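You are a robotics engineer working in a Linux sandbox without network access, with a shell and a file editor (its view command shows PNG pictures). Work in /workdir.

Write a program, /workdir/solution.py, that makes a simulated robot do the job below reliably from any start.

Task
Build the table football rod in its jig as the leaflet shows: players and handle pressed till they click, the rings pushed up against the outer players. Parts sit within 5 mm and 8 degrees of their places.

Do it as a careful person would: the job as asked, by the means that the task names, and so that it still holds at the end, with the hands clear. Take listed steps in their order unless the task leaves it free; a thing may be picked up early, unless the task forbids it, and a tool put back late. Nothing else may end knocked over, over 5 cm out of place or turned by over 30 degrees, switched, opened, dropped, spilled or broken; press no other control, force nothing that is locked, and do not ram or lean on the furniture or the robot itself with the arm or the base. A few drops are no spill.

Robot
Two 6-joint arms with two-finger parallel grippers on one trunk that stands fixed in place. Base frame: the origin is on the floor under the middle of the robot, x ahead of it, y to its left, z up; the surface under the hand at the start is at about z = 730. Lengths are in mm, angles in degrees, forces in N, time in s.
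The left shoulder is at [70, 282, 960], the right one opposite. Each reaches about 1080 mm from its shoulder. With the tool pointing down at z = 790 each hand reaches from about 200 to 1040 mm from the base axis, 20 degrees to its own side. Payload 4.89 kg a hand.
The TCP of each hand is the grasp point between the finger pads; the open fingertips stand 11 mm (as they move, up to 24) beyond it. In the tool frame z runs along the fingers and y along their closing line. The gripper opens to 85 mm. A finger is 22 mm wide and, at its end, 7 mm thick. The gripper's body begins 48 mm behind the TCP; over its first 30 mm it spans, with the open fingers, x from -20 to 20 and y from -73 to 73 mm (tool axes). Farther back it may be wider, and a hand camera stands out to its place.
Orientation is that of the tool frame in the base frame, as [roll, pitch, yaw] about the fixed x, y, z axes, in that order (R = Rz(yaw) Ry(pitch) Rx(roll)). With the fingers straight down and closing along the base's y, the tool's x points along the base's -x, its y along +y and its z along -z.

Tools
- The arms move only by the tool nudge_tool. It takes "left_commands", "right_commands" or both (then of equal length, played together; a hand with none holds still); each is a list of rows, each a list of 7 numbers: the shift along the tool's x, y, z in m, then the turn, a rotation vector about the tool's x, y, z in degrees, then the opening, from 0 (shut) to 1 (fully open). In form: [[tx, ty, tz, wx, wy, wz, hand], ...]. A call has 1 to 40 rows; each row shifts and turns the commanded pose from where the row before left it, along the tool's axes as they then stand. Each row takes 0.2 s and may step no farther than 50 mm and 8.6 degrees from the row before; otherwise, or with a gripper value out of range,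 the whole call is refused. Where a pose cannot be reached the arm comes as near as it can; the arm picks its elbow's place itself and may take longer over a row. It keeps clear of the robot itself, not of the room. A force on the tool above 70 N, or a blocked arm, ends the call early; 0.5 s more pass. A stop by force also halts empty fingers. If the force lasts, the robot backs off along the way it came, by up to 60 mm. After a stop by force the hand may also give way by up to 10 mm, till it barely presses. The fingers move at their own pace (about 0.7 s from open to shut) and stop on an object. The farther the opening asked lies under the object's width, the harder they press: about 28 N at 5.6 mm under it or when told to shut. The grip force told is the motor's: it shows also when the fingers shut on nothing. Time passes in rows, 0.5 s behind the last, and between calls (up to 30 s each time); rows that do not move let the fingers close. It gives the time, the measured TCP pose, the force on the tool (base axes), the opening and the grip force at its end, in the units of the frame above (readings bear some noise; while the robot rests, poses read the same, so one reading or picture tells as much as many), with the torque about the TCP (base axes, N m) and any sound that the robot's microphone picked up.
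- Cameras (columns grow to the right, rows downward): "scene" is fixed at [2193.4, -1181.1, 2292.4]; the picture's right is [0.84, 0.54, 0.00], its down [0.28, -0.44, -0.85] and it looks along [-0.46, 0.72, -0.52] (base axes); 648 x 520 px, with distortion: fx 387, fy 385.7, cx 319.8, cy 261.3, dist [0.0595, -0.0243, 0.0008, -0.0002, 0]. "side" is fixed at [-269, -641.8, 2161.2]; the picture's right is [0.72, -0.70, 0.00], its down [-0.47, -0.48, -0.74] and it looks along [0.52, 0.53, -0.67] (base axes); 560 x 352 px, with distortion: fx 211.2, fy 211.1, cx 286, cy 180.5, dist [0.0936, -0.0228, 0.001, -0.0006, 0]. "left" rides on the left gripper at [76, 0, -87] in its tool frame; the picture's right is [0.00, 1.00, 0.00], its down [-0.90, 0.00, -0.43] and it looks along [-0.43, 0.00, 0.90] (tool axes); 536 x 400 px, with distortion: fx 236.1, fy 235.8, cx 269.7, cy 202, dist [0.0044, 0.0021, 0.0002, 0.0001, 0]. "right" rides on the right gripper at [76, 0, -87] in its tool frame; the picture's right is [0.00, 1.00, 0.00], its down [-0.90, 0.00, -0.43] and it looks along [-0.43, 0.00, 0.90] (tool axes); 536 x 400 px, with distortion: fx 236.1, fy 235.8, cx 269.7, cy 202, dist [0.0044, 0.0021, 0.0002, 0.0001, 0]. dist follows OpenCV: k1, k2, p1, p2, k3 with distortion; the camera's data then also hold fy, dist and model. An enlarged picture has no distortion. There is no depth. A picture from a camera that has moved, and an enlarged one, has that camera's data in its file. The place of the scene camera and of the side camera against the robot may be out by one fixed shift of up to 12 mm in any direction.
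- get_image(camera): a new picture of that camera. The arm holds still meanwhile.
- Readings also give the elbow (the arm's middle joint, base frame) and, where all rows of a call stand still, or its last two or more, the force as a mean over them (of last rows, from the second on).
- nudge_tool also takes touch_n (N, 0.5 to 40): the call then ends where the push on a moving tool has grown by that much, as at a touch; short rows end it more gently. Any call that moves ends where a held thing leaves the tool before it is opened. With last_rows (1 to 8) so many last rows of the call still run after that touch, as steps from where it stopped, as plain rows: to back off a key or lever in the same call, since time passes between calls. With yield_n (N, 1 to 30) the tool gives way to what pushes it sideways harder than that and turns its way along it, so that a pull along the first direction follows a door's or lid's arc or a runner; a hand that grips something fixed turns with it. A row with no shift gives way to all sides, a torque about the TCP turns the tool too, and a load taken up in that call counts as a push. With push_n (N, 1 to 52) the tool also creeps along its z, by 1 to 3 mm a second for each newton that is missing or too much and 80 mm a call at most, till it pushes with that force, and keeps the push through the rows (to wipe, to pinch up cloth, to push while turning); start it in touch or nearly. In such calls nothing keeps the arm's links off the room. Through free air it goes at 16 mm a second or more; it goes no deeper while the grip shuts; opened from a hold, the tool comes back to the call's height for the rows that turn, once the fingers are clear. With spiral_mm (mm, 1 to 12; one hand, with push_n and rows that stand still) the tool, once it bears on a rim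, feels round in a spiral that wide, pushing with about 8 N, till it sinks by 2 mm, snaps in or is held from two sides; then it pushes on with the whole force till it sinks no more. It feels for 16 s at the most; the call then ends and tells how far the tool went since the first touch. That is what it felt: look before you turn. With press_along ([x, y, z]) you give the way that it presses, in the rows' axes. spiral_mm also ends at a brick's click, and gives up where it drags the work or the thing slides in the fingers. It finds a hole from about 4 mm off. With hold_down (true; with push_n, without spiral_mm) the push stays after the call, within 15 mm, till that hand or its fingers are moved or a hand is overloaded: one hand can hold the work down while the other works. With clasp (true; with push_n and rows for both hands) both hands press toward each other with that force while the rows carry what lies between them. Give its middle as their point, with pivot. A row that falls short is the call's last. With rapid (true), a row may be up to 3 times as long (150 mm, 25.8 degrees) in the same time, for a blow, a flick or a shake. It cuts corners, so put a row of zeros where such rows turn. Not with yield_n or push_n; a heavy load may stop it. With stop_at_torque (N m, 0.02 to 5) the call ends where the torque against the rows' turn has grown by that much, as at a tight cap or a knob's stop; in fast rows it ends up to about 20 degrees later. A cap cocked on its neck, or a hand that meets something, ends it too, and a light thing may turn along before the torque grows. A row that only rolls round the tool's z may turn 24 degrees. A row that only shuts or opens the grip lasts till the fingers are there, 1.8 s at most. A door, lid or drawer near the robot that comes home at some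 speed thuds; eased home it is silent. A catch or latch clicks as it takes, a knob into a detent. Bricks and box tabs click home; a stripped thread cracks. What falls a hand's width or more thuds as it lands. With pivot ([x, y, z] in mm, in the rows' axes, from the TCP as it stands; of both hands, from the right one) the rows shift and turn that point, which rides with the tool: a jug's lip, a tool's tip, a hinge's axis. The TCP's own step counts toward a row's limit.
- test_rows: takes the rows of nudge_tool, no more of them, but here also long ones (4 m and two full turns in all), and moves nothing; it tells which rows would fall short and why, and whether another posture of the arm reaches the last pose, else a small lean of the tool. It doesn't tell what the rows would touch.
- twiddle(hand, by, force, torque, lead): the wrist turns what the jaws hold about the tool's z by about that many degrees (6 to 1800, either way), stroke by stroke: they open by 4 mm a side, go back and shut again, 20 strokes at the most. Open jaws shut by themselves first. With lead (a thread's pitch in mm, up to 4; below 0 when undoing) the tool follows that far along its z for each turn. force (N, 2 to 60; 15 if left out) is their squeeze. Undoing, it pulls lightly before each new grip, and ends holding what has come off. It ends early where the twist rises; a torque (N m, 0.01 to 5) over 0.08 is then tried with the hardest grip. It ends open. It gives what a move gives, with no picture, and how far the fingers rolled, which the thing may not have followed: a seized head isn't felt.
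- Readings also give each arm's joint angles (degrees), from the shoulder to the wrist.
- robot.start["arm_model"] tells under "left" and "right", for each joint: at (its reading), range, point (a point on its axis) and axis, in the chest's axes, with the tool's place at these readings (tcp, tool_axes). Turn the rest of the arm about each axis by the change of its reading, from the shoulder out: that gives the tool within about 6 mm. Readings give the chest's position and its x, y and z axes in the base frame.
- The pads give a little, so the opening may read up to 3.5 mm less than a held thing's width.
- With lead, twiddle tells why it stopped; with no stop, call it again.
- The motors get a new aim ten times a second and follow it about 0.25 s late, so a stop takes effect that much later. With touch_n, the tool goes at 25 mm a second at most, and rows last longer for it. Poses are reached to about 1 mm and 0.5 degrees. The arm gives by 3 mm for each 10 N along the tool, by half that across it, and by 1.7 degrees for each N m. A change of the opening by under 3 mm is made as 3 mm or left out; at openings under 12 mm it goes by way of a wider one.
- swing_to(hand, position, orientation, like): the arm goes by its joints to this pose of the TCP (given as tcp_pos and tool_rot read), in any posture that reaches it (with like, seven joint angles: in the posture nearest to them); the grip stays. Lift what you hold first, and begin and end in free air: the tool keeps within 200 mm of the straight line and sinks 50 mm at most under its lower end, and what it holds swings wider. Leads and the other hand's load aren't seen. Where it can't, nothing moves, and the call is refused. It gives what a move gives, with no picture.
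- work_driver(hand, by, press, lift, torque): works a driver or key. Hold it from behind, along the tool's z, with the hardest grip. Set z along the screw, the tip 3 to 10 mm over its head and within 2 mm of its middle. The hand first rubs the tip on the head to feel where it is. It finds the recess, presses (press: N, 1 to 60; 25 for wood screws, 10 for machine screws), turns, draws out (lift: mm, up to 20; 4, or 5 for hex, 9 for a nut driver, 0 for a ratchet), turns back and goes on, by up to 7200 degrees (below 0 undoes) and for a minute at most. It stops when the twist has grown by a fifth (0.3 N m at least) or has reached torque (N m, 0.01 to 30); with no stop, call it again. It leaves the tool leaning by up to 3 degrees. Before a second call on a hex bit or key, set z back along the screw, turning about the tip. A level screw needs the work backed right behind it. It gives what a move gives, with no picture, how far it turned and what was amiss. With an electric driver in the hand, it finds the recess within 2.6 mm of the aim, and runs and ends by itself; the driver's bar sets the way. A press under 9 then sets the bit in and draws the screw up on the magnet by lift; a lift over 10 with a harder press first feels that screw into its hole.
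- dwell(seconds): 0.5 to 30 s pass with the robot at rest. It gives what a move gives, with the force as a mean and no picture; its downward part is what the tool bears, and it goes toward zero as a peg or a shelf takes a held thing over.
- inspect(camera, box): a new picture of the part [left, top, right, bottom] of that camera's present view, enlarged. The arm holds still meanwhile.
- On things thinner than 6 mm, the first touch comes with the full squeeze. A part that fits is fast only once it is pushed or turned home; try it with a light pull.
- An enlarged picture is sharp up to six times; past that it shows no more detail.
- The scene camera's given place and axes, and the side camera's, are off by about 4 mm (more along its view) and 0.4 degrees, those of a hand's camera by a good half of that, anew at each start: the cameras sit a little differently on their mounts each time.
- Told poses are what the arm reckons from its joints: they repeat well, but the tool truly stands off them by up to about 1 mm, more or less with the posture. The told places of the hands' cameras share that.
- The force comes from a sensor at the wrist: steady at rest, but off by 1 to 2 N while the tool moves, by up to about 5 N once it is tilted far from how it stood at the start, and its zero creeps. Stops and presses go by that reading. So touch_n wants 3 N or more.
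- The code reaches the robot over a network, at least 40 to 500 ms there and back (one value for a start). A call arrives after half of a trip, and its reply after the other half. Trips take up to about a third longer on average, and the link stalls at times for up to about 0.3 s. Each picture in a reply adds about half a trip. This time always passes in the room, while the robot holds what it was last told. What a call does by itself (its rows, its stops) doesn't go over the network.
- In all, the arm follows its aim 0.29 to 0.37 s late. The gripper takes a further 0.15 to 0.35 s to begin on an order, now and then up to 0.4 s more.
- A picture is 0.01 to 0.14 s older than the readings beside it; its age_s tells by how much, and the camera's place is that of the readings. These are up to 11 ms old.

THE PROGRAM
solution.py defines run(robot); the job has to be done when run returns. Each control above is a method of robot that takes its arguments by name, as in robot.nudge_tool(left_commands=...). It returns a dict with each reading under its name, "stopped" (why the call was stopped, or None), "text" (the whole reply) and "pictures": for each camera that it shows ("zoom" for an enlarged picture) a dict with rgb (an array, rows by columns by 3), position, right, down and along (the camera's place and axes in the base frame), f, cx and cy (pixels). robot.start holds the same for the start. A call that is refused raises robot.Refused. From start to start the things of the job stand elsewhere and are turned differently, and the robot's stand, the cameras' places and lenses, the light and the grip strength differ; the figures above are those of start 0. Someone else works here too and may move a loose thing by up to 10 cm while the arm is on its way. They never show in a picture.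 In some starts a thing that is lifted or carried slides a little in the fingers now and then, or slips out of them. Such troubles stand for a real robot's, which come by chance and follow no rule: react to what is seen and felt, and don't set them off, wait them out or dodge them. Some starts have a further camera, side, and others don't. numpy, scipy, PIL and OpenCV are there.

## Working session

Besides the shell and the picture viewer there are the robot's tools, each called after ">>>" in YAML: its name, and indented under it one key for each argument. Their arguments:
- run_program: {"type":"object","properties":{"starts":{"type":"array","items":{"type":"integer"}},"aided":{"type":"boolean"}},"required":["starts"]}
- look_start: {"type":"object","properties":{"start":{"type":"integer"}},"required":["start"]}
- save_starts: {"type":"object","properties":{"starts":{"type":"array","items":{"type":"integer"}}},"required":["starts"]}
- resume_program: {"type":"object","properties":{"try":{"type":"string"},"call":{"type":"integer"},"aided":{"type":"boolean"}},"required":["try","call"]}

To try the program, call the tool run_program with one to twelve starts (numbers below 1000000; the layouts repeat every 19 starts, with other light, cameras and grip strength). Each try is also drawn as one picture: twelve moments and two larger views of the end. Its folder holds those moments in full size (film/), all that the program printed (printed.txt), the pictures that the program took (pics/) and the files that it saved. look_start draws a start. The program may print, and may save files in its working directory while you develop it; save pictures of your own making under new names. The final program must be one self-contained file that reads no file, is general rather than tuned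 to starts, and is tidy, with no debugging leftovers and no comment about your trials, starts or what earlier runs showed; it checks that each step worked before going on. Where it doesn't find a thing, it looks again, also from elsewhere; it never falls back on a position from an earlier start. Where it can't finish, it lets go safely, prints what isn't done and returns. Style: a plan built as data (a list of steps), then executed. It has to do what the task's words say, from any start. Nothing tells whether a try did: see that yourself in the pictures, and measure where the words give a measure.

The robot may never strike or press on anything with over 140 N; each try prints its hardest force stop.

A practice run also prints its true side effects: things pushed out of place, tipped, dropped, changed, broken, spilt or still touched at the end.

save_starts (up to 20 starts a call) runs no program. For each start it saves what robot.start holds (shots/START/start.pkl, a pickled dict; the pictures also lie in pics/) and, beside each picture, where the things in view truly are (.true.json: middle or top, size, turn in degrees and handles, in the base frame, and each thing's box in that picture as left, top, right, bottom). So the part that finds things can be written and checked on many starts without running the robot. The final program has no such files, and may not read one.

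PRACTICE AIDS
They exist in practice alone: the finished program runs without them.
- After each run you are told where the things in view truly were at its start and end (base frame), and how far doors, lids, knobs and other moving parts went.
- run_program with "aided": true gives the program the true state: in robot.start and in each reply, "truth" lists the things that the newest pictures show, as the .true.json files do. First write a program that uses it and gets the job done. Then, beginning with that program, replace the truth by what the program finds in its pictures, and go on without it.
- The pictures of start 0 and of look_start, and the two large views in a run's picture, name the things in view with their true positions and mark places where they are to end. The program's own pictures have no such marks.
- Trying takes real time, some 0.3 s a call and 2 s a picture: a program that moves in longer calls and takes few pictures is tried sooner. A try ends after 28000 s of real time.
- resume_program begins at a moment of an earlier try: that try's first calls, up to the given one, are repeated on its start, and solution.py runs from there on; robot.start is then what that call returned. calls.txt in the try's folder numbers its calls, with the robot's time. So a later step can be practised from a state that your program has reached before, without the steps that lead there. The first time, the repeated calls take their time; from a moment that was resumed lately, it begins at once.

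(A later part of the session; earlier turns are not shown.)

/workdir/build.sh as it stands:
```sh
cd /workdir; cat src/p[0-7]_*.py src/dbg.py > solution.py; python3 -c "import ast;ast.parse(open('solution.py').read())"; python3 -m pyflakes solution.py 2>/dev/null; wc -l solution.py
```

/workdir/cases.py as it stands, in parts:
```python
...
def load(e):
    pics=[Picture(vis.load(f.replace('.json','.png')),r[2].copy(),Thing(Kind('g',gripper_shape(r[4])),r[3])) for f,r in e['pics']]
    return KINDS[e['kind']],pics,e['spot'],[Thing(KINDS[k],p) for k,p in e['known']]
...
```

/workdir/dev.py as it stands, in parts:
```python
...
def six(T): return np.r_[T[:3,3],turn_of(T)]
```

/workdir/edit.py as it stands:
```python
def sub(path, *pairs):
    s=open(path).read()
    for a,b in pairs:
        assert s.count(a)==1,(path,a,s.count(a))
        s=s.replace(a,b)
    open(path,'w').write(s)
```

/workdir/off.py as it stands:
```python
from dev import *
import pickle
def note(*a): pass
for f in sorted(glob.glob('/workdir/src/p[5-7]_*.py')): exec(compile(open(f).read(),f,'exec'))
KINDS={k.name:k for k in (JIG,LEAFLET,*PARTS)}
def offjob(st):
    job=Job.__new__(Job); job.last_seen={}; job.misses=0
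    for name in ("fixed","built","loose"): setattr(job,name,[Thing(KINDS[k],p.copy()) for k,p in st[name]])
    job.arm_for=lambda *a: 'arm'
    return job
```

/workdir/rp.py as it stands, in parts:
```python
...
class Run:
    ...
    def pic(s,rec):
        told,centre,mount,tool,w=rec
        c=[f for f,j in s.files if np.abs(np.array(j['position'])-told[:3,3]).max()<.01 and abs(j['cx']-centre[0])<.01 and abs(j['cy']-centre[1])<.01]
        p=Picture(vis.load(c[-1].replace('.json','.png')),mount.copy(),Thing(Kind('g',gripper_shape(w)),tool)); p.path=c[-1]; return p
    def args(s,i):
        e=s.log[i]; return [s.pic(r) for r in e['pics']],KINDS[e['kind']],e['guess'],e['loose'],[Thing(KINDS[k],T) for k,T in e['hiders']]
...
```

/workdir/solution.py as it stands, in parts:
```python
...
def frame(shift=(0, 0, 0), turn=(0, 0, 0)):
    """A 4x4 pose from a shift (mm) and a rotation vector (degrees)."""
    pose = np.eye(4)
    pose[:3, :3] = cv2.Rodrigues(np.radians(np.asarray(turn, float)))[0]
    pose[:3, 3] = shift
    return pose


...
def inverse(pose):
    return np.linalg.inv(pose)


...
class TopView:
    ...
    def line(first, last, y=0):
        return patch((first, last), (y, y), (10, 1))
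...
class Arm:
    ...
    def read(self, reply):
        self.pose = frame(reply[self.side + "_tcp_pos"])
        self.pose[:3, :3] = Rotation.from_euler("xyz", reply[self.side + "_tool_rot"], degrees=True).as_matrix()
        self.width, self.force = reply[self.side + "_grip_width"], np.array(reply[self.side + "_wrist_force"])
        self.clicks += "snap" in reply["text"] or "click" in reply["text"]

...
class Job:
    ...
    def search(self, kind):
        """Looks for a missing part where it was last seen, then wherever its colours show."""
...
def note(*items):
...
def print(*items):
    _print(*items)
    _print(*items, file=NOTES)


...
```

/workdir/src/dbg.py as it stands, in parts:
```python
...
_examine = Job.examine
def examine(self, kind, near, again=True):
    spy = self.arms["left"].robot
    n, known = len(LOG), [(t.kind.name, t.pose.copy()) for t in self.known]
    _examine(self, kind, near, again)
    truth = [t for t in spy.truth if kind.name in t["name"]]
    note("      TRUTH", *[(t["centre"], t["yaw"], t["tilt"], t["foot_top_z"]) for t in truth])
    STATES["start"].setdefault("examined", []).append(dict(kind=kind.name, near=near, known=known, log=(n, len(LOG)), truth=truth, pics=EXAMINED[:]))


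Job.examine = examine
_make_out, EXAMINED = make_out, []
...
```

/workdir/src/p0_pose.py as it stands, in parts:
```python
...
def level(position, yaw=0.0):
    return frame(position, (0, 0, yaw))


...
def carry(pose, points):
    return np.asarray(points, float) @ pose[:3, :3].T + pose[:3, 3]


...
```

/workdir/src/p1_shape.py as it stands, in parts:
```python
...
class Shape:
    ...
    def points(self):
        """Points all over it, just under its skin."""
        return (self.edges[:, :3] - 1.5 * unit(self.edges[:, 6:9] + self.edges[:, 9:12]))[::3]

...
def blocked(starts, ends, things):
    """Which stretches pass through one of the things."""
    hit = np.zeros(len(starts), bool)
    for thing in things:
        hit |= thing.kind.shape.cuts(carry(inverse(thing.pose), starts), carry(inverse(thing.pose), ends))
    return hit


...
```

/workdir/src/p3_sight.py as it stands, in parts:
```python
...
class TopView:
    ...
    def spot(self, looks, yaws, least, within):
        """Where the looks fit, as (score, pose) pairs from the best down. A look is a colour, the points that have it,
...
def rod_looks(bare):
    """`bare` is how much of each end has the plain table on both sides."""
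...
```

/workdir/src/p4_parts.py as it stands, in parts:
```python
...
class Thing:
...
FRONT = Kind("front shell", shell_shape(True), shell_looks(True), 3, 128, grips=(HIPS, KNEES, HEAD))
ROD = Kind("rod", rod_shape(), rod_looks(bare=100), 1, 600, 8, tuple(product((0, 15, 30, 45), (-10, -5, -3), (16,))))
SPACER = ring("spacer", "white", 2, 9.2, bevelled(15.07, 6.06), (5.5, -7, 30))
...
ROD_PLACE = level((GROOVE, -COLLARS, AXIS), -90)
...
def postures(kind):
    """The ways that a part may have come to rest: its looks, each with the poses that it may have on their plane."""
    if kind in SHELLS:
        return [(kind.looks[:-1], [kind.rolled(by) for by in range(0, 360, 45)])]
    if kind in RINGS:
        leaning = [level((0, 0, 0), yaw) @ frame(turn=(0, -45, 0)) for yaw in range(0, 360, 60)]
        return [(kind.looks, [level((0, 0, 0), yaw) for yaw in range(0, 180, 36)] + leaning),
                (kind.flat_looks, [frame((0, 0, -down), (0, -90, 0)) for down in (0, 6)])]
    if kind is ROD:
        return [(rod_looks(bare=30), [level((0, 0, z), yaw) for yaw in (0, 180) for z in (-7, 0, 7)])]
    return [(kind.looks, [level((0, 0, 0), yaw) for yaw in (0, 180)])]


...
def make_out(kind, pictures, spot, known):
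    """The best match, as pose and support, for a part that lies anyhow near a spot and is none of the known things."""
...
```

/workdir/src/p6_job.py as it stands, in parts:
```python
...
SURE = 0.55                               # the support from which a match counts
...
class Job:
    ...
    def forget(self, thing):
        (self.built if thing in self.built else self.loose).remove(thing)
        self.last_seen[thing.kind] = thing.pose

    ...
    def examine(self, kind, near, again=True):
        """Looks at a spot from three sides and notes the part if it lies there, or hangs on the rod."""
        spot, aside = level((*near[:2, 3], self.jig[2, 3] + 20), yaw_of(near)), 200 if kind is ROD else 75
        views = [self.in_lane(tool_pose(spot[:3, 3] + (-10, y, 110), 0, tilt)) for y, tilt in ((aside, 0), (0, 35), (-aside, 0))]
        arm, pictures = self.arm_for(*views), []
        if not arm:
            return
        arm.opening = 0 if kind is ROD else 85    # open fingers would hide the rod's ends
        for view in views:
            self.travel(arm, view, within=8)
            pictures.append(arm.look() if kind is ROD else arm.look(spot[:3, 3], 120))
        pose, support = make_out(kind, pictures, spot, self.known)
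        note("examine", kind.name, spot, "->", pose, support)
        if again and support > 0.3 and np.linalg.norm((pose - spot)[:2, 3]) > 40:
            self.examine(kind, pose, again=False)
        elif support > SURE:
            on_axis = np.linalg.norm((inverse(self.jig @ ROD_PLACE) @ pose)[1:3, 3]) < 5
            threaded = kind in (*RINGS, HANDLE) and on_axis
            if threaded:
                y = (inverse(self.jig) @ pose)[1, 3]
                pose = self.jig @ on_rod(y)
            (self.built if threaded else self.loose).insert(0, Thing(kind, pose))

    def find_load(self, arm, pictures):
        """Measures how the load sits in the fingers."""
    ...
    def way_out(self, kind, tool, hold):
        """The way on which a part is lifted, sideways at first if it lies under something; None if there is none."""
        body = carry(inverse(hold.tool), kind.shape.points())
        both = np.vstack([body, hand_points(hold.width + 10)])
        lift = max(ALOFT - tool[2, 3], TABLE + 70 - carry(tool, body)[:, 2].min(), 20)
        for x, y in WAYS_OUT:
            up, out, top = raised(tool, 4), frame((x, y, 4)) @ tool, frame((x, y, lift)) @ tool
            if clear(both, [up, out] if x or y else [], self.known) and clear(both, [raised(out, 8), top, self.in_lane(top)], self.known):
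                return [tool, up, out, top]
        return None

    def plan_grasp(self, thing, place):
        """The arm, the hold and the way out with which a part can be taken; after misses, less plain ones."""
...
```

```bash
cd /workdir && cut -c1-330 runs/037_start19/notes.txt
```

```text
look back shell (-0.9 0.9 -0.0 | 0.0 0.0 0.3) 1.04
look back shell (0.1 0.3 -0.0 | 0.0 0.0 0.2) 0.96
grasp right (606.3 -367.4 756.3 | -68.0 -166.6 -0.4) 28.20 hold (-15.0 0.0 26.6 | 0.0 180.0 0.0) 0.00
      TRUE player back shell [606.0, -230.0, 794.0] -91.00 0 [784.0, 803.0]
load back shell (0.3 0.4 0.0 | 0.0 -0.2 -0.3) 0.83 wide (0.4 0.4 -0.1 | -0.0 -0.4 -0.3) 0.83
target (0.1 0.3 -0.0 | -0.0 0.0 0.0) 0.77
target (605.1 -229.9 760.1 | 0.1 0.1 -0.0) load (-15.3 0.4 26.8 | -0.5 179.8 0.0)
      TRUE player back shell [606.0, -231.0, 770.0] -90.00 0 [761.0, 779.0]
try 0 0 from (0.2 -0.0 9.1 | -0.1 0.2 0.1) to (0.2 0.1 0.6 | 0.0 -0.1 0.0) [0.1 0.4 0.6] [-4.0 -4.0 -1.0] [([606.0, -231.0, 770.0], -90.0, 0, [761.0, 779.0])] stopped in row 8 (right hand): the force on the tool changed by as much as was asked; the commanded pose now lies on the row's line, as far along as t
try 1 0 from (0.7 -0.3 8.8 | -0.1 -0.1 0.0) to (0.9 -0.0 0.5 | 0.0 -0.1 0.0) [0.0 0.0 0.6] [1.0 -2.0 0.0] [([607.0, -230.0, 770.0], -90.0, 0, [761.0, 779.0])] stopped in row 7 (right hand): the force on the tool changed by as much as was asked; the commanded pose now lies on the row's line, as far along as t
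      TRUE player back shell [608.0, -230.0, 774.0] -90.00 1 [764.0, 785.0]
try 2 0 from (2.0 0.1 9.0 | -0.1 -0.1 0.0) to (2.4 0.1 4.4 | -0.1 -0.2 0.0) [0.2 0.1 -0.4] [2.0 6.0 -2.0] [([608.0, -230.0, 774.0], -90.0, 1, [764.0, 785.0])] stopped in row 5 (right hand): the force on the tool changed by as much as was asked; the commanded pose now lies on the row's line, as far along as t
      TRUE player back shell [605.0, -230.0, 775.0] -90.00 1 [765.0, 784.0]
try -1 0 from (-0.6 -0.2 9.1 | -0.1 0.2 0.0) to (-0.5 -0.2 4.8 | -0.1 0.3 0.0) [0.1 0.2 0.2] [-1.0 2.0 2.0] [([605.0, -230.0, 775.0], -90.0, 1, [765.0, 784.0])] stopped in row 5 (right hand): the force on the tool changed by as much as was asked; the commanded pose now lies on the row's line, as far along as t
try -2 0 from (-2.5 0.3 9.2 | 0.4 -0.2 0.0) to (-2.6 -0.2 5.3 | -0.1 -0.1 0.0) [0.4 0.1 0.7] [2.0 7.0 -1.0] [([603.0, -231.0, 775.0], -90.0, 1, [765.0, 785.0])] stopped in row 5 (right hand): the force on the tool changed by as much as was asked; the commanded pose now lies on the row's line, as far along as t
try 0 1 from (0.2 1.2 8.5 | -0.1 -0.2 0.0) to (0.1 1.2 4.9 | -0.1 -0.1 0.0) [0.3 0.3 0.8] [-1.0 7.0 -1.0] [([606.0, -229.0, 775.0], -90.0, 1, [765.0, 785.0])] stopped in row 4 (right hand): the force on the tool changed by as much as was asked; the commanded pose now lies on the row's line, as far along as t
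try 1 1 from (1.0 1.3 9.1 | 0.4 -0.1 0.0) to (1.6 0.8 3.5 | -0.1 -0.1 0.0) [0.3 0.2 -0.1] [-1.0 3.0 -1.0] [([607.0, -230.0, 774.0], -90.0, 2, [763.0, 785.0])] stopped in row 6 (right hand): the force on the tool changed by as much as was asked; the commanded pose now lies on the row's line, as far along as t
try 2 1 from (1.7 0.8 9.3 | -0.1 -0.1 0.0) to (1.8 0.8 2.4 | -0.1 -0.1 0.0) [0.1 -0.2 -0.2] [5.0 2.0 0.0] [([607.0, -230.0, 773.0], -90.0, 3, [761.0, 786.0])] stopped in row 7 (right hand): the force on the tool changed by as much as was asked; the commanded pose now lies on the row's line, as far along as t
try -1 1 from (-1.6 1.0 9.7 | -0.1 -0.1 0.0) to (-1.5 1.0 6.6 | -0.1 0.0 0.0) [0.4 0.4 0.6] [-3.0 7.0 -1.0] [([604.0, -229.0, 777.0], -90.0, 3, [765.0, 789.0])] stopped in row 4 (right hand): the force on the tool changed by as much as was asked; the commanded pose now lies on the row's line, as far along as t
try -2 1 from (-1.6 1.2 8.9 | -0.1 -0.1 0.0) to (-1.8 0.9 6.3 | -0.1 0.2 0.0) [-0.1 -0.2 -0.2] [4.0 -2.0 1.0] [([604.0, -229.0, 777.0], -90.0, 2, [765.0, 788.0])] stopped in row 4 (right hand): the force on the tool changed by as much as was asked; the commanded pose now lies on the row's line, as far along as t
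try 0 -1 from (0.6 -0.6 9.6 | 0.4 -0.3 0.0) to (0.5 -1.0 6.9 | 0.4 -0.2 0.0) [-0.1 0.2 0.6] [-1.0 5.0 1.0] [([606.0, -231.0, 777.0], -90.0, 3, [765.0, 789.0])] stopped in row 4 (right hand): the force on the tool changed by as much as was asked; the commanded pose now lies on the row's line, as far along as t
try 1 -1 from (0.5 -0.9 8.4 | -0.1 -0.2 0.0) to (0.6 -0.8 6.5 | -0.1 -0.2 0.0) [0.0 0.1 0.4] [1.0 4.0 1.0] [([606.0, -231.0, 777.0], -90.0, 3, [765.0, 789.0])] stopped in row 3 (right hand): the force on the tool changed by as much as was asked; the commanded pose now lies on the row's line, as far along as t
try 2 -1 from (2.5 -0.8 9.2 | -0.1 0.4 0.0) to (2.7 -0.8 6.0 | -0.1 0.4 0.0) [0.0 0.4 0.0] [-5.0 1.0 -1.0] [([608.0, -231.0, 776.0], -90.0, 2, [765.0, 788.0])] stopped in row 4 (right hand): the force on the tool changed by as much as was asked; the commanded pose now lies on the row's line, as far along as t
try -1 -1 from (-0.6 -0.7 9.6 | -0.1 -0.1 0.0) to (-1.0 -0.9 6.4 | -0.1 -0.1 0.0) [0.0 0.2 0.1] [1.0 3.0 -1.0] [([605.0, -231.0, 777.0], -90.0, 2, [765.0, 788.0])] stopped in row 4 (right hand): the force on the tool changed by as much as was asked; the commanded pose now lies on the row's line, as far along as t
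try -2 -1 from (-1.8 -0.7 9.1 | 0.4 -0.1 0.0) to (-2.1 -0.6 6.3 | 0.4 0.0 0.0) [-0.1 0.3 0.1] [-2.0 2.0 -3.0] [([604.0, -231.0, 777.0], -90.0, 2, [765.0, 788.0])] stopped in row 5 (right hand): the force on the tool changed by as much as was asked; the commanded pose now lies on the row's line, as far along as t
load back shell (-0.1 -0.6 0.6 | -0.0 -2.4 -0.1) 0.57 wide (-0.1 -0.6 0.6 | -0.0 -2.4 -0.1) 0.76
```

```bash
cd /workdir && cat > t24.py <<'E'
from dev import *
TR=((0, 0), (0, 0), (1, 0), (-1, 0), (0, 1), (0, -1), (1, 1), (-1, -1), (-1, 1), (1, -1), (0, 2), (0, -2))
rows=[]
f=lambda s:[float(x) for x in s.split()]
for d in sorted(glob.glob('runs/02[6-9]_start*')+glob.glob('runs/03[0-6]_start*')):
    if not os.path.exists(d+'/notes.txt'): continue
    src=open(d+'/solution.py').read(); tr=eval(re.search(r'NEST_TRIES = (.*)',src)[1])
    for l in open(d+'/notes.txt'):
        if l.startswith('grasp'):
            m=re.search(r'hold \((.*?) \| (.*?)\) (.*)',l); hold=frame(f(m[1]),f(m[2])); n=0; side=l.split()[1]; cost=float(m[3])
        if l.startswith('load'): kind=l[5:].split(' (')[0]
        if l.startswith('seat'):
            m=re.search(r'\((.*?) \| (.*?)\)',l); e=hold@frame(f(m[1]),f(m[2]))@inverse(hold); v=six(e)
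            rows.append((kind,d[5:],side,n,v[0]+tr[n][0],v[1]+tr[n][1],v[5],v[2],cost)); n+=1
import pickle; pickle.dump(rows,open('seats.pkl','wb'))
im=np.full((620,1800,3),255,np.uint8)
for k,kind in enumerate(('back shell','front shell')):
    R=[r for r in rows if r[0]==kind]; print(kind,len(R),'first tries',sum(r[3]==0 for r in R),'ok',sum(r[3]==0 and r[7]<2 for r in R),'tries hist',np.bincount([r[3] for r in R if r[7]<2]))
    print(' heights',np.histogram([r[7] for r in R],np.arange(-1,8,.5))[0])
    o=np.array([450+900*k,310]); cv2.line(im,(o[0]-300,o[1]),(o[0]+300,o[1]),(0,0,0)); cv2.line(im,(o[0],10),(o[0],610),(0,0,0))
    for t in (-2,-1,1,2): cv2.line(im,(o[0]+130*t,10),(o[0]+130*t,610),(200,200,200)); cv2.line(im,(o[0]-300,o[1]+130*t),(o[0]+300,o[1]+130*t),(200,200,200))
    for r in R:
        p=o+130*(np.array([r[4],-r[5]])+np.random.normal(0,.02,2)); cv2.circle(im,tuple(np.int32(p).tolist()),5,(0,160,0) if r[7]<2 else (0,0,255),-1 if r[3]==0 else 1)
cv2.imwrite('v/m.png',im)
E
python3 t24.py
```

```text
Traceback (most recent call last):
  File "/workdir/t24.py", line 7, in <module>
    src=open(d+'/solution.py').read(); tr=eval(re.search(r'NEST_TRIES = (.*)',src)[1])
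                                               ~~~~~~~~~~~~~~~~~~~~~~~~~~~~~~~~~~~^^^
TypeError: 'NoneType' object is not subscriptable
```

View /workdir/v/m.png

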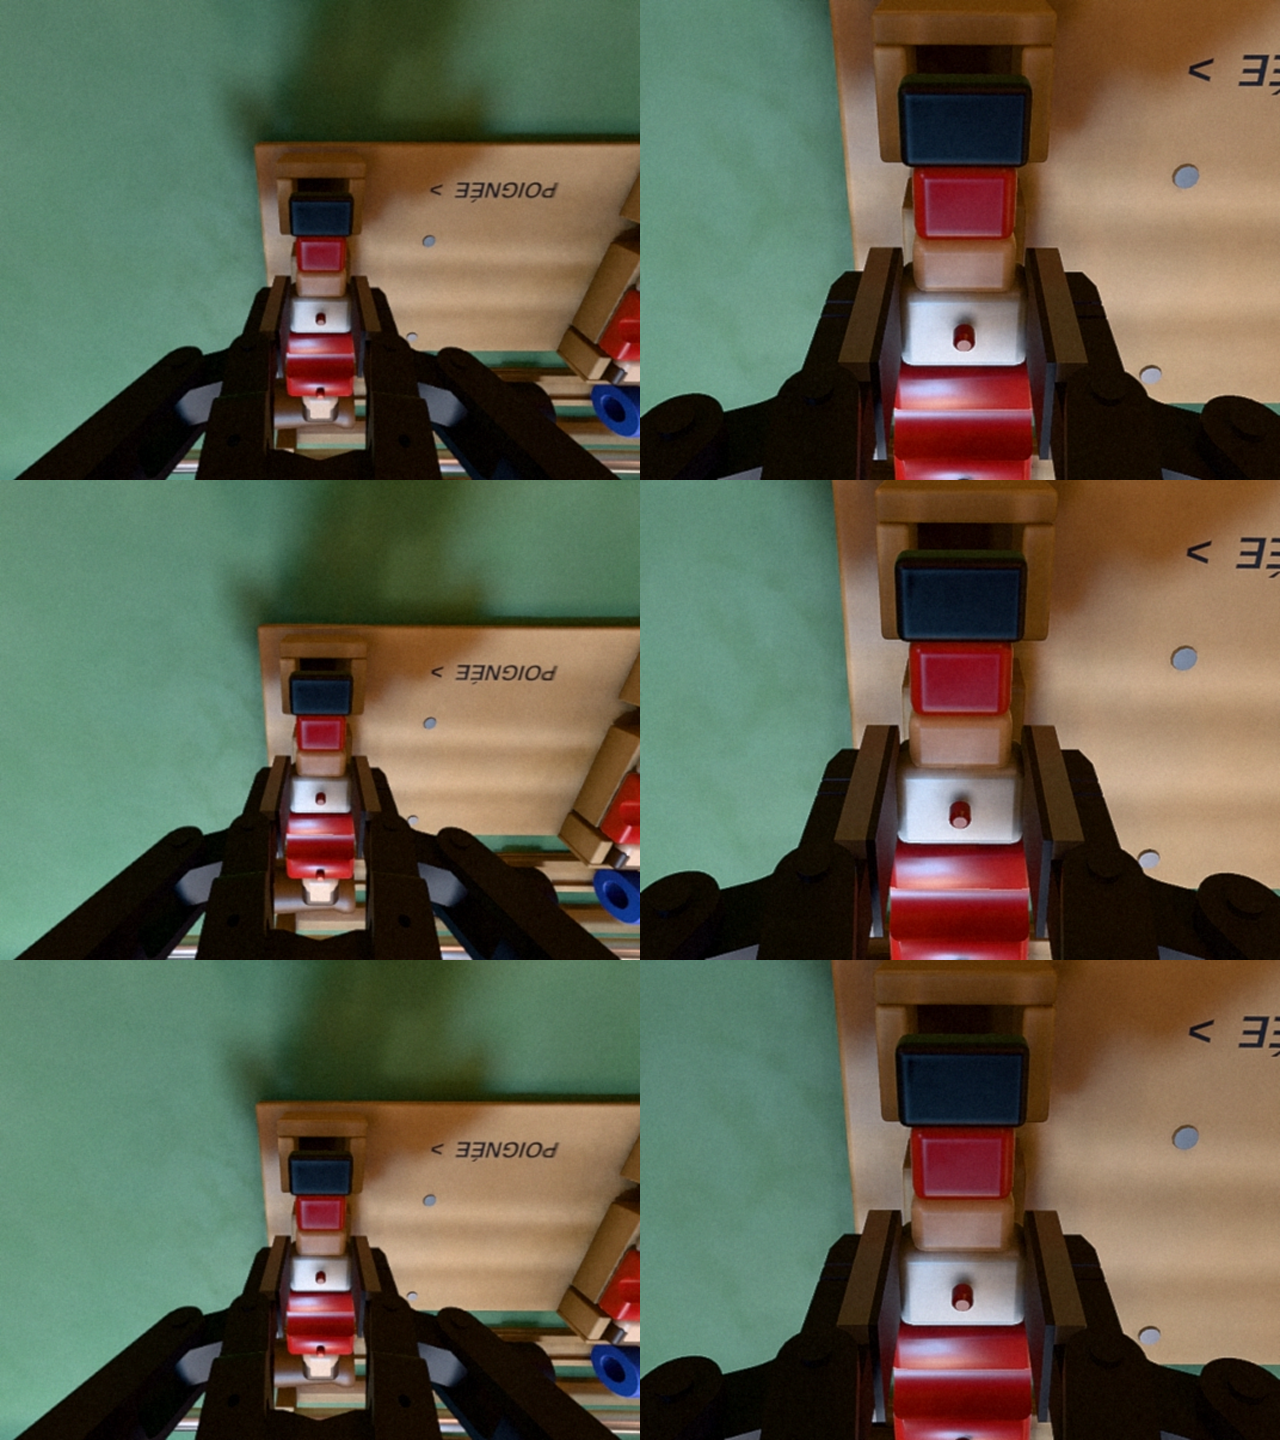

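```bash
cd /workdir && grep -h "TRIES = \|for dx, dy in" runs/02[67]_start11/solution.py runs/031_start14/solution.py; grep -h "^grasp\|^seat\|^load" runs/027_start11/notes.txt | head -5; sed -i "s/tr=eval(re.search(r'NEST_TRIES = (.\*)',src)\[1\])/tr=TR/" t24.py; grep -n "tr=" t24.py; python3 t24.py
```

```text
        for dx, dy in SEARCH:
        for dx, dy in SEARCH:
NEST_TRIES = ((0, 0), (0, 0), (1, 0), (-1, 0), (0, 1), (0, -1), (1, 1), (-1, -1), (-1, 1), (1, -1), (0, 2), (0, -2))
BORE_TRIES = ((0, 0), (0, 1.5), (0, -1.5), (0, 3), (0, -3), (1, 0), (-1, 0), (1, 2), (-1, 2), (1, -2), (-1, -2), (0, 4.5))
        for dx, dy in NEST_TRIES:
grasp left (441.8 414.1 756.1 | 14.7 179.2 -0.7) 28.10 at (456.6 411.6 729.6 | 0.0 0.0 -9.4)
load back shell (0.5 0.7 -0.2 | 0.0 0.2 0.1) 0.78 wide (1.2 0.7 -0.3 | -0.0 -1.1 0.0) 0.72
seat (-0.7 0.2 -3.7 | 0.1 -0.2 0.2) [-0.1 0.0 0.4]
load back shell (-0.0 0.3 -0.2 | -0.0 -0.1 -0.0) 0.75 wide (0.9 0.2 -0.3 | -0.0 -1.8 0.0) 0.73
seat (-0.3 -0.2 0.3 | -0.1 -0.1 -0.3) [-0.8 0.3 0.8]
7:    src=open(d+'/solution.py').read(); tr=TRTraceback (most recent call last):
  File "/workdir/t24.py", line 10, in <module>
    m=re.search(r'hold \((.*?) \| (.*?)\) (.*)',l); hold=frame(f(m[1]),f(m[2])); n=0; side=l.split()[1]; cost=float(m[3])
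                                                                 ~^^^
TypeError: 'NoneType' object is not subscriptable
```

```bash
cd /workdir && grep -h "SEARCH = " runs/02[67]_start11/solution.py; python3 - <<'E'
from edit import sub
sub('t24.py',("hold=frame(f(m[1]),f(m[2])); n=0; side=l.split()[1]; cost=float(m[3])","hold=frame(f(m[1]),f(m[2])) if m else frame((-15,0,26.6),(0,180,0)); n=0; side=l.split()[1]; cost=float(m[3]) if m else 0"))
E
python3 t24.py
```

```text
SEARCH = ((0, 0), (0, 0), (1, 0), (-1, 0), (0, 1), (0, -1), (1, 1), (-1, -1), (-1, 1), (1, -1), (0, 2), (0, -2))
SEARCH = ((0, 0), (0, 0), (1, 0), (-1, 0), (0, 1), (0, -1), (1, 1), (-1, -1), (-1, 1), (1, -1), (0, 2), (0, -2))
back shell 104 first tries 79 ok 68 tries hist [68  8  1  0  1]
 heights [ 1 12 58  6  1  0  2  2  1  5  3  8  3  2  0  0  0]
front shell 76 first tries 63 ok 57 tries hist [57  1  0  1  1  1]
 heights [ 0  1  0  1 32 27  5  2  2  4  2  0  0  0  0  0  0]
```

View /workdir/v/m.png

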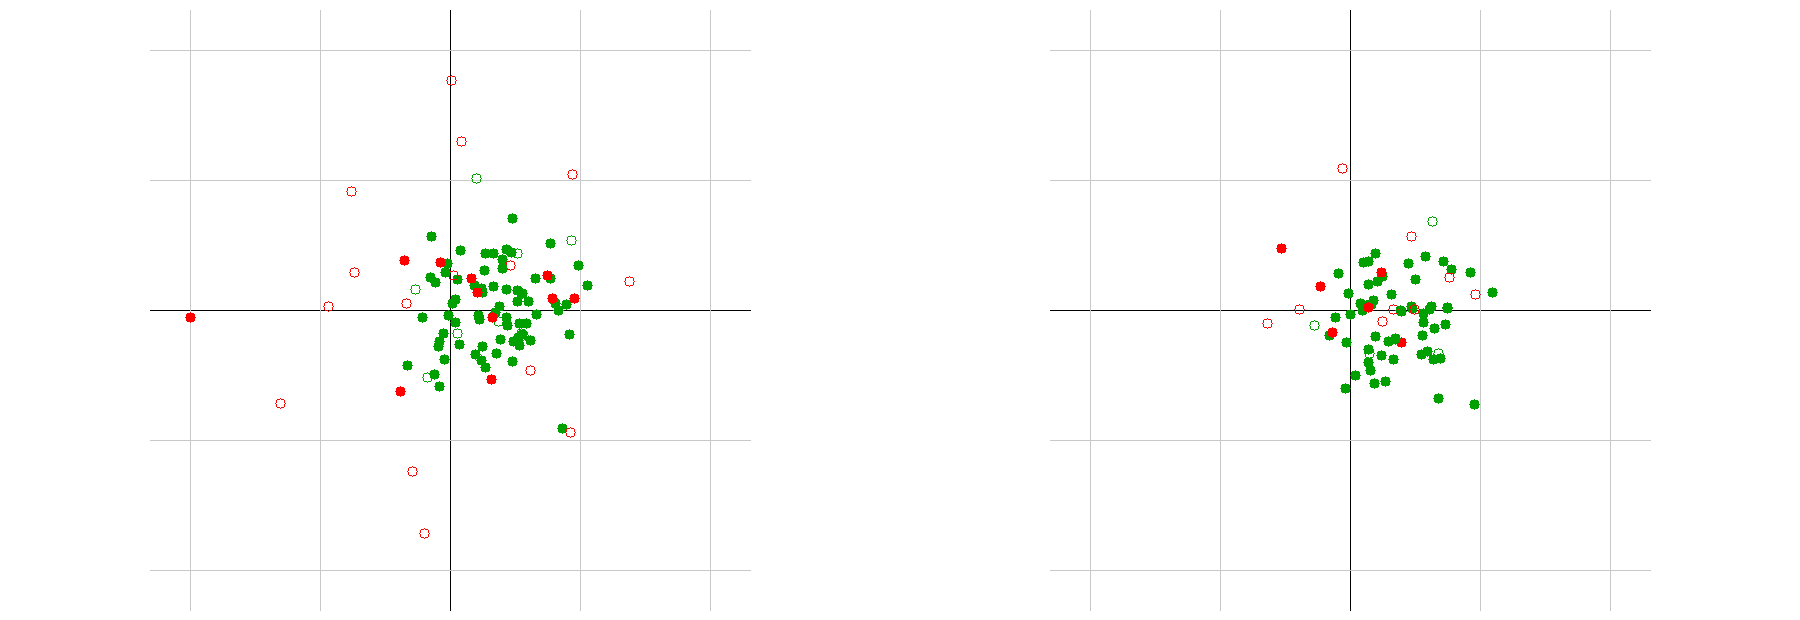

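```bash
cd /workdir && for r in 022_start4 026_start12 027_start19 033_start13; do echo == $r; grep -B4 -A4 "slipped out" runs/$r/notes.txt | grep -v DROP | cut -c1-170 | head -34; done
```

```text
== 022_start4
look front shell (0.4 0.8 0.0 | 0.0 0.0 -0.0) 0.79
look front shell (0.1 -0.3 0.0 | 0.0 0.0 -0.0) 0.78
grasp left (470.5 157.0 756.2 | -156.1 -89.2 -0.5) 27.90 at (463.0 144.6 730.0 | -0.0 -0.0 -120.5)
      CALL 129 248.90 stopped in row 6 (left hand): the held thing left the tool; the commanded pose is now the measured o 
Trouble in 'lay the left front shell': the front shell slipped out of the fingers
STEP lay the left front shell
      TRUE player front shell [427.0, 193.0, 737.0] -115.00 180 [730.0, 744.0]
look front shell (-0.1 0.1 0.0 | 0.0 0.0 0.0) 0.73
look front shell (0.7 -0.0 0.0 | 0.0 0.0 0.0) 0.73
== 026_start12
look back shell (-0.4 0.3 0.0 | 0.0 0.0 0.1) 0.73
look back shell (0.2 -0.4 -0.0 | 0.0 0.0 -0.0) 0.73
grasp left (431.2 -59.3 756.2 | -115.1 -138.3 0.1) 28.10 at (434.0 -73.9 729.4 | 0.0 0.0 -79.3)
      CALL 68 147.00 stopped in row 10 (left hand): the held thing left the tool; the commanded pose is now the measured  
Trouble in 'lay the middle back shell': the back shell slipped out of the fingers
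STEP lay the middle back shell
      TRUE player back shell [395.0, -129.0, 739.0] 54.00 166 [726.0, 752.0]
look back shell (0.9 -0.6 0.0 | 0.0 0.0 0.1) 0.96
look back shell (-0.5 -0.1 -0.0 | 0.0 0.0 -0.2) 0.91
== 027_start19
      TRUE spacer [623.0, 286.0, 736.0] -83.00 0 [730.0, 742.0]
load spacer (-3.5 0.5 -0.2 | -0.0 -0.0 -0.1) 0.37 wide (-4.1 -0.3 -0.8 | -0.0 -5.9 0.0) 0.40
rod (0.5 0.1 -0.0 | -0.0 -0.0 0.0) 0.95
      CALL 241 479.20 stopped in row 1 (left hand): the held thing left the tool; the commanded pose is now the measured o 
Trouble in 'thread the left spacer': the spacer slipped out of the fingers
STEP thread the left spacer
look spacer (0.3 0.4 -0.8 | 0.0 0.0 -0.5) 0.96
look spacer (-0.2 -0.2 0.5 | 0.0 0.0 -0.0) 0.94
grasp left (721.7 79.3 765.8 | 127.1 -127.3 -0.1) 29.40 at (721.5 74.0 749.2 | 0.0 0.0 90.0)
== 033_start13
look back shell (0.7 -0.1 -0.0 | 0.0 0.0 -0.2) 0.85
look back shell (-0.2 0.1 0.0 | 0.0 0.0 -0.0) 0.89
grasp left (367.5 139.2 755.8 | 84.6 158.9 0.4) 28.10 hold (-15.0 0.0 26.6 | 0.0 180.0 0.0) 0.00
      CALL 69 176.50 stopped in row 4 (left hand): the held thing left the tool; the commanded pose is now the measured o 
Trouble in 'lay the left back shell': the back shell slipped out of the fingers
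STEP lay the left back shell
   looks back shell (374.0 128.9 745.6 | -4.4 -4.2 -60.5) 0.85
examine back shell (375.5 126.8 749.7 | 0.0 0.0 -56.1) -> (375.5 128.4 730.3 | -0.2 0.5 -56.2) 0.77
      TRUTH ([376.0, 127.0, 739.0], -146.0, 0, [730.0, 748.0]) ([384.0, -168.0, 739.0], 9.0, 0, [730.0, 748.0]) ([562.0, -483.0, 739.0], 4.0, 0, [730.0, 748.0])
--
look spacer (-0.7 -0.4 -1.0 | 0.0 0.0 0.3) 0.87
look spacer (0.1 0.0 0.2 | 0.0 0.0 0.2) 0.80
grasp right (621.8 68.3 766.0 | -127.3 -127.1 0.2) 29.70 hold (5.5 0.0 16.8 | 0.0 180.0 0.0) 0.00
Trouble in 'thread the right spacer': the spacer slipped out of the fingers
STEP thread the right spacer
      TRUE spacer [548.0, 40.0, 748.0] 80.00 0 [742.0, 754.0]
   looks spacer (555.2 34.6 744.1 | -2.6 -43.1 -25.5) 0.49
   looks spacer (550.0 40.8 752.2 | -0.3 -16.1 -81.7) 0.57
--
look handle (0.6 0.4 -0.3 | 0.0 0.0 -0.1) 0.81
look handle (-0.1 0.1 0.3 | 0.0 0.0 -0.0) 0.92
grasp right (622.1 -270.2 765.7 | 127.5 127.0 -0.1) 31.60 hold (15.0 0.0 15.7 | 0.0 180.0 0.0) 0.00
Trouble in 'put the handle on': the handle slipped out of the fingers
STEP put the handle on
      TRUE rod handle [511.0, -436.0, 746.0] -1.00 90 [724.0, 768.0]
   looks handle (512.1 -434.7 747.4 | -1.7 3.1 -91.8) 0.65
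examine handle (525.2 -437.7 749.7 | 0.0 0.0 -89.8) -> (511.1 -435.4 745.4 | -0.1 0.4 -90.6) 0.83
```

```bash
cd /workdir && export OMP_NUM_THREADS=1 && python3 - <<'E'
from edit import sub
sub('src/p4_parts.py',
('''tuple(product((0, 15, 30, 45), (-10, -5, -3), (16,))))''','''(*product((0, 15, 30, 45), (-10, -5), (16,)), (0, -3, 16)))'''),
('''        return [(rod_looks(bare=30), [level((0, 0, z), yaw) for yaw in (0, 180) for z in (-7, 0, 7)])]''',
'''        return [(rod_looks(bare=30), [level((0, 0, z), yaw) @ frame(turn=(0, pitch, 0))
                                      for z, yaw, pitch in product((-10, 0, 10), (0, 180), (-1.5, 0, 1.5))])]'''))
sub('src/p6_job.py',
('''NEST_TRIES = ((0, 0), (0, 0), (1, 0), (-1, 0), (0, 1), (0, -1), (1, 1), (-1, -1), (-1, 1), (1, -1), (0, 2), (0, -2))''',
'''NEST_TRIES = ((0, 0), (0, 0), (0.5, 0), (0, -0.5), (0, 0.5), (-0.6, 0), (0.7, -0.7), (0.7, 0.7), (-1.2, 0), (1.4, 0))'''),
('''        body = carry(inverse(hold.tool), kind.shape.points())
        both =''','''        body = carry(inverse(hold.tool), kind.shape.points())
        body = body[~blocked(carry(tool, body), carry(tool, body), self.known)]    # all but where it rests on things
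        both ='''),
('''        """Looks at a spot from three sides and notes the part if it lies there, or hangs on the rod."""''',
'''        """Looks at a spot from three sides and tells whether the part lies there, or hangs on the rod."""'''),
('''        if not arm:
            return
        arm.opening = 0 if kind is ROD''','''        if not arm:
            return False
        arm.opening = 0 if kind is ROD'''),
('''        if again and support > 0.3 and np.linalg.norm((pose - spot)[:2, 3]) > 40:
            self.examine(kind, pose, again=False)
        elif support > SURE:
''','''        off_centre = support > 0.3 and np.linalg.norm((pose - spot)[:2, 3]) > 40
        if again and off_centre and self.examine(kind, pose, again=False):
            return True
        if support > SURE:
'''),
('''.insert(0, Thing(kind, pose))
''','''.insert(0, Thing(kind, pose))
        return support > SURE
'''))
sub('src/dbg.py',('    _examine(self, kind, near, again)\n','    out = _examine(self, kind, near, again)\n'),('truth=truth, pics=EXAMINED[:]))\n','truth=truth, pics=EXAMINED[:]))\n    return out\n'))
E
cat > t25.py <<'E'
from rp import *
import dev
dev.note=lambda *a: None
from multiprocessing import Pool
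J=[]
for name in ('036_start19','036_start11'):
    R=Run(name); S=pickle.load(open(R.dir+'/states.pkl','rb'))
    for e in S['start']['examined']:
        if e['kind']=='rod' and e['pics']: J.append((R,e))
def one(n):
    cv2.setNumThreads(1)
    R,e=J[n]; spot,recs=e['pics']; pics=[R.pic(r[:4]+(0,)) for r in recs]; known=[Thing(KINDS[k],p) for k,p in e['known']]
    t=time.process_time(); pose,s=make_out(ROD,pics,spot,known)
    return n,spot[:2,3],six(pose),round(s,2),[x['centre'] for x in e['truth']][:1],round(time.process_time()-t,1)
with Pool(2) as P:
    for r in P.imap(one,range(len(J))): print(*r)
E
python3 t25.py
cat > t26.py <<'E'
from off import *
S=pickle.load(open('runs/036_start19/states.pkl','rb'))
job=offjob(S['lay the rod']); rod=[t for t in job.loose if t.kind is ROD][0]; job.forget(rod)
t0=time.time(); _,hold,way=job.plan_grasp(Thing(ROD,frame((770.3,-80.2,749.6),(-2,-2.2,-86.4))),ROD_PLACE); print(six(hold.tool),[six(w) for w in way],time.time()-t0)
E
python3 t26.py
```

```text
0 [770.18 -80.28] [760.99 -81.75 744.55  -2.07  -2.25 -86.28] 0.51 [[770.0, -81.0, 751.0]] 23.5
1 [770.18 -80.28] [760.99 -81.75 744.55  -2.07  -2.25 -86.28] 0.51 [[770.0, -81.0, 751.0]] 22.8
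2 [776. -80.] [770.42 -80.15 749.51  -1.98  -2.18 -86.31] 0.77 [[770.0, -81.0, 751.0]] 23.9
3 [664. -88.] [ 624.53 -111.7   762.16    1.13    1.52  -71.58] 0.05 [[770.0, -81.0, 751.0]] 22.5
4 [ 768. -640.] [ 750.78 -636.73  756.45   -0.1     0.11   80.43] -0.01 [[770.0, -81.0, 751.0]] 26.1
5 [764. -16.] [732.04 -12.26 765.35   0.87   1.05 -79.37] 0.44 [[770.0, -81.0, 751.0]] 23.4
6 [776. -80.] [770.21 -80.43 749.63  -1.94  -2.14 -86.27] 0.79 [[770.0, -81.0, 751.0]] 26.1
7 [664. -84.] [ 623.79 -118.36  768.12    2.23    3.04  -71.99] 0.09 [[770.0, -81.0, 751.0]] 24.4
8 [ 760. -644.] [ 752.02 -639.9   738.69   -0.22    0.25   80.69] -0.02 [[770.0, -81.0, 751.0]] 26.8
9 [770.26 -79.94] [770.25 -80.3  749.68  -1.95  -2.11 -86.28] 0.81 [[770.0, -81.0, 751.0]] 26.6
10 [770.26 -79.94] [770.25 -80.3  749.68  -1.95  -2.11 -86.28] 0.81 [[770.0, -81.0, 751.0]] 24.1
11 [770.25 -80.3 ] [770.34 -80.21 749.62  -1.99  -2.18 -86.35] 0.8 [[770.0, -81.0, 751.0]] 24.1
12 [770.32 -80.18] [762.06 -81.43 742.8   -1.97  -2.14 -86.12] 0.49 [[770.0, -81.0, 751.0]] 25.2
13 [764. -80.] [770.13 -80.19 749.82  -2.    -2.18 -86.32] 0.77 [[770.0, -81.0, 751.0]] 25.0
14 [655.73 -28.43] [656.26 -28.38 739.64   0.49   0.47 -89.92] 0.74 [[656.0, -29.0, 740.0]] 25.5
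15 [655.73 -28.43] [656.26 -28.38 739.64   0.49   0.47 -89.92] 0.74 [[656.0, -29.0, 740.0]] 26.8
16 [656.26 -28.36] [656.34 -28.44 739.63   0.52   0.52 -89.88] 0.8 [[656.0, -29.0, 740.0]] 23.4
17 [656.34 -28.41] [656.3  -28.5  739.62   0.54   0.56 -89.9 ] 0.76 [[656.0, -29.0, 740.0]] 25.7
18 [526.15 -25.03] [540.9  -26.77 753.66   0.65   0.71 -84.96] 0.04 [[598.0, -33.0, 747.0]] 22.5
19 [596. -36.] [597.68 -31.61 746.52   1.47   1.34 -94.66] 0.73 [[598.0, -33.0, 747.0]] 27.2
[ -0.     0.    19.04   0.   180.     0.  ] [array([766.28, -79.57, 768.2 , 115.74, 123.82,  10.3 ]), array([766.28, -79.57, 772.2 , 115.74, 123.82,  10.3 ]), array([766.28, -79.57, 772.2 , 115.74, 123.82,  10.3 ]), array([766.28, -79.57, 839.06, 115.74, 123.82,  10.3 ])] 1.5560712814331055
```

```bash
cd /workdir && cat > final.sh <<'E'
cd /workdir; cat src/p[0-7]_*.py | grep -v '^ *note(.*)$' > solution.py
python3 - <<'P'
import ast,re,collections
s=open('solution.py').read(); t=ast.parse(s)
print(len(s.split('\n')),'lines; notes left:',len(re.findall(r'\bnote\(',s)))
for n,l in enumerate(s.split('\n'),1):
    if len(l)>120: print('LONG',n,len(l),l.strip()[:150])
words=collections.Counter(re.findall(r'[A-Za-z_]\w*',s))
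for node in ast.walk(t):
    if isinstance(node,(ast.FunctionDef,ast.ClassDef)) and words[node.name]<2 and node.name not in('run',): print('UNUSED',node.name)
    if isinstance(node,ast.Attribute) and isinstance(node.ctx,ast.Store) and words[node.attr]<2: print('UNUSED attr',node.attr)
    if isinstance(node,(ast.FunctionDef,ast.Module)):
        st={n.id for n in ast.walk(node) if isinstance(n,ast.Name) and isinstance(n.ctx,ast.Store)}
        if isinstance(node,ast.FunctionDef): st|={a.arg for a in node.args.args if a.arg!='self'}
        ld={n.id for n in ast.walk(node) if isinstance(n,ast.Name) and isinstance(n.ctx,ast.Load)}
        if st-ld-{'_'}: print('UNUSED in',getattr(node,'name','module'),st-ld-{'_'})
    if isinstance(node,(ast.Import,ast.ImportFrom)):
        for a in node.names:
            if words[a.asname or a.name]<2: print('UNUSED import',a.name)
P
E
bash final.sh; cp solution.py /tmp/stripped.py; bash build.sh
```

```text
1501 lines; notes left: 0
LONG 229 128 for low, high in (((99, -290, 0), (134, 208, 4)), ((158, -220, 0), (194, 140, 4)),     # the rings' channel, the rod's stand
LONG 294 123 "black": ramp(light + np.maximum(np.maximum(a - 0.45, b - 0.25), 0), -0.25, -0.65) * ramp(shade, -0.5, -0.9),
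LONG 378 121 slopes = [dot(self.project(carry(move, middle)) - self.project(middle), normal) * pixel / 0.01 for move in moves]
LONG 520 123 scores = np.mean([share(colour, inside) - np.max([0 * states[:, 0], *(share(colour, o) for o in outsides)], axis=0)
LONG 557 124 *[("other", line(*end), [line(*end, y) for y in (-16, 16)]) for end in ((bare - 300, -292), (300 - bare, 292))],
LONG 563 121 outsides = [patch((x, x), (-212, 212), (1, 12)) for x in (-86, 82)] + [patch((-62, 58), (y, y)) for y in (-237, 237)]
LONG 613 122 ROD = Kind("rod", rod_shape(), rod_looks(bare=100), 1, 600, 8, (*product((0, 15, 30, 45), (-10, -5), (16,)), (0, -3, 16)))
LONG 639 124 return [(p.sample(p.plain_colours[colour], p.project(points))[..., 0] * p.sees(points)).mean(1).max() for p in pictures]
LONG 664 121 return pose, support + np.interp(own_colour(kind, pictures, pose, hiders), (0, 0.15, 0.55, 0.85), (-0.3, 0, 0, 0.15))
LONG 736 128 spots, apart = [s for looks, _ in postures(kind) for view in views for s in view.spot(looks, yaws, 0.6 * least, within)], []
LONG 968 122 BORE_TRIES = ((0, 0), (0, 1.5), (0, -1.5), (0, 3), (0, -3), (1, 0), (-1, 0), (1, 2), (-1, 2), (1, -2), (-1, -2), (0, 4.5))
LONG 1074 129 match = locate(pictures, JIG, jig @ frame(shift), (2.5, 2.5, 2.5, 0.1, 0.1, 0.5), (), (2.5, 2.5, 2.5, 0.4, 0.4, 0.4))
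LONG 1084 122 jig, support = locate(pictures, JIG, jig, (1, 1, 0, 0.05, 0.05, 0.2), loose_mount=(1, 1, 1, 0.15, 0.15, 0.15))
LONG 1124 129 views = [self.in_lane(tool_pose(spot[:3, 3] + (-10, y, 110), 0, tilt)) for y, tilt in ((aside, 0), (0, 35), (-aside, 0))]
LONG 1174 138 if clear(both, [up, out] if x or y else [], self.known) and clear(both, [raised(out, 8), top, self.in_lane(top)], self.known):
LONG 1187 121 arm = self.arm_for(backed(tool, 32), *way, *([*self.route(way[-1], entry), goal] if hold.direct else []))
LONG 1194 124 """Picks a part up after a look from above and a close one. Gives the arm and its hold; no arm if it isn't there."""
LONG 1207 121 loose = lying(thing.pose, *np.multiply(doubts, (1, 0.05 if on_table else 1, 0.15 if kind is ROD else 1)))
LONG 1240 128 key=lambda tool: np.linalg.norm(turn_of(inverse(shell @ tool) @ stance(taker, 0, 75)))), grip[2], 0)
LONG 1355 124 entry, mouth = arm.jig @ ROD_PLACE @ to_end, (15 - kind.length / 2 if kind is HANDLE else 5 - kind.length / 2, 0, 0)
LONG 1398 135 player, sure = locate([picture], FRONT, arm.jig @ nest, (1, 1, 0.3, 0, 0, 0.5), self.hiders(arm, but=self.placed(FRONT, nest)))
UNUSED in module {'cost', 'CELL', 'SIZE', 'PARTS', 'flat_looks', 'length', 'vital', 'direct', 'CORNER', 'grips', 'touched'}
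UNUSED in thread {'before', 'support', 'touched'}
1687 solution.py
```

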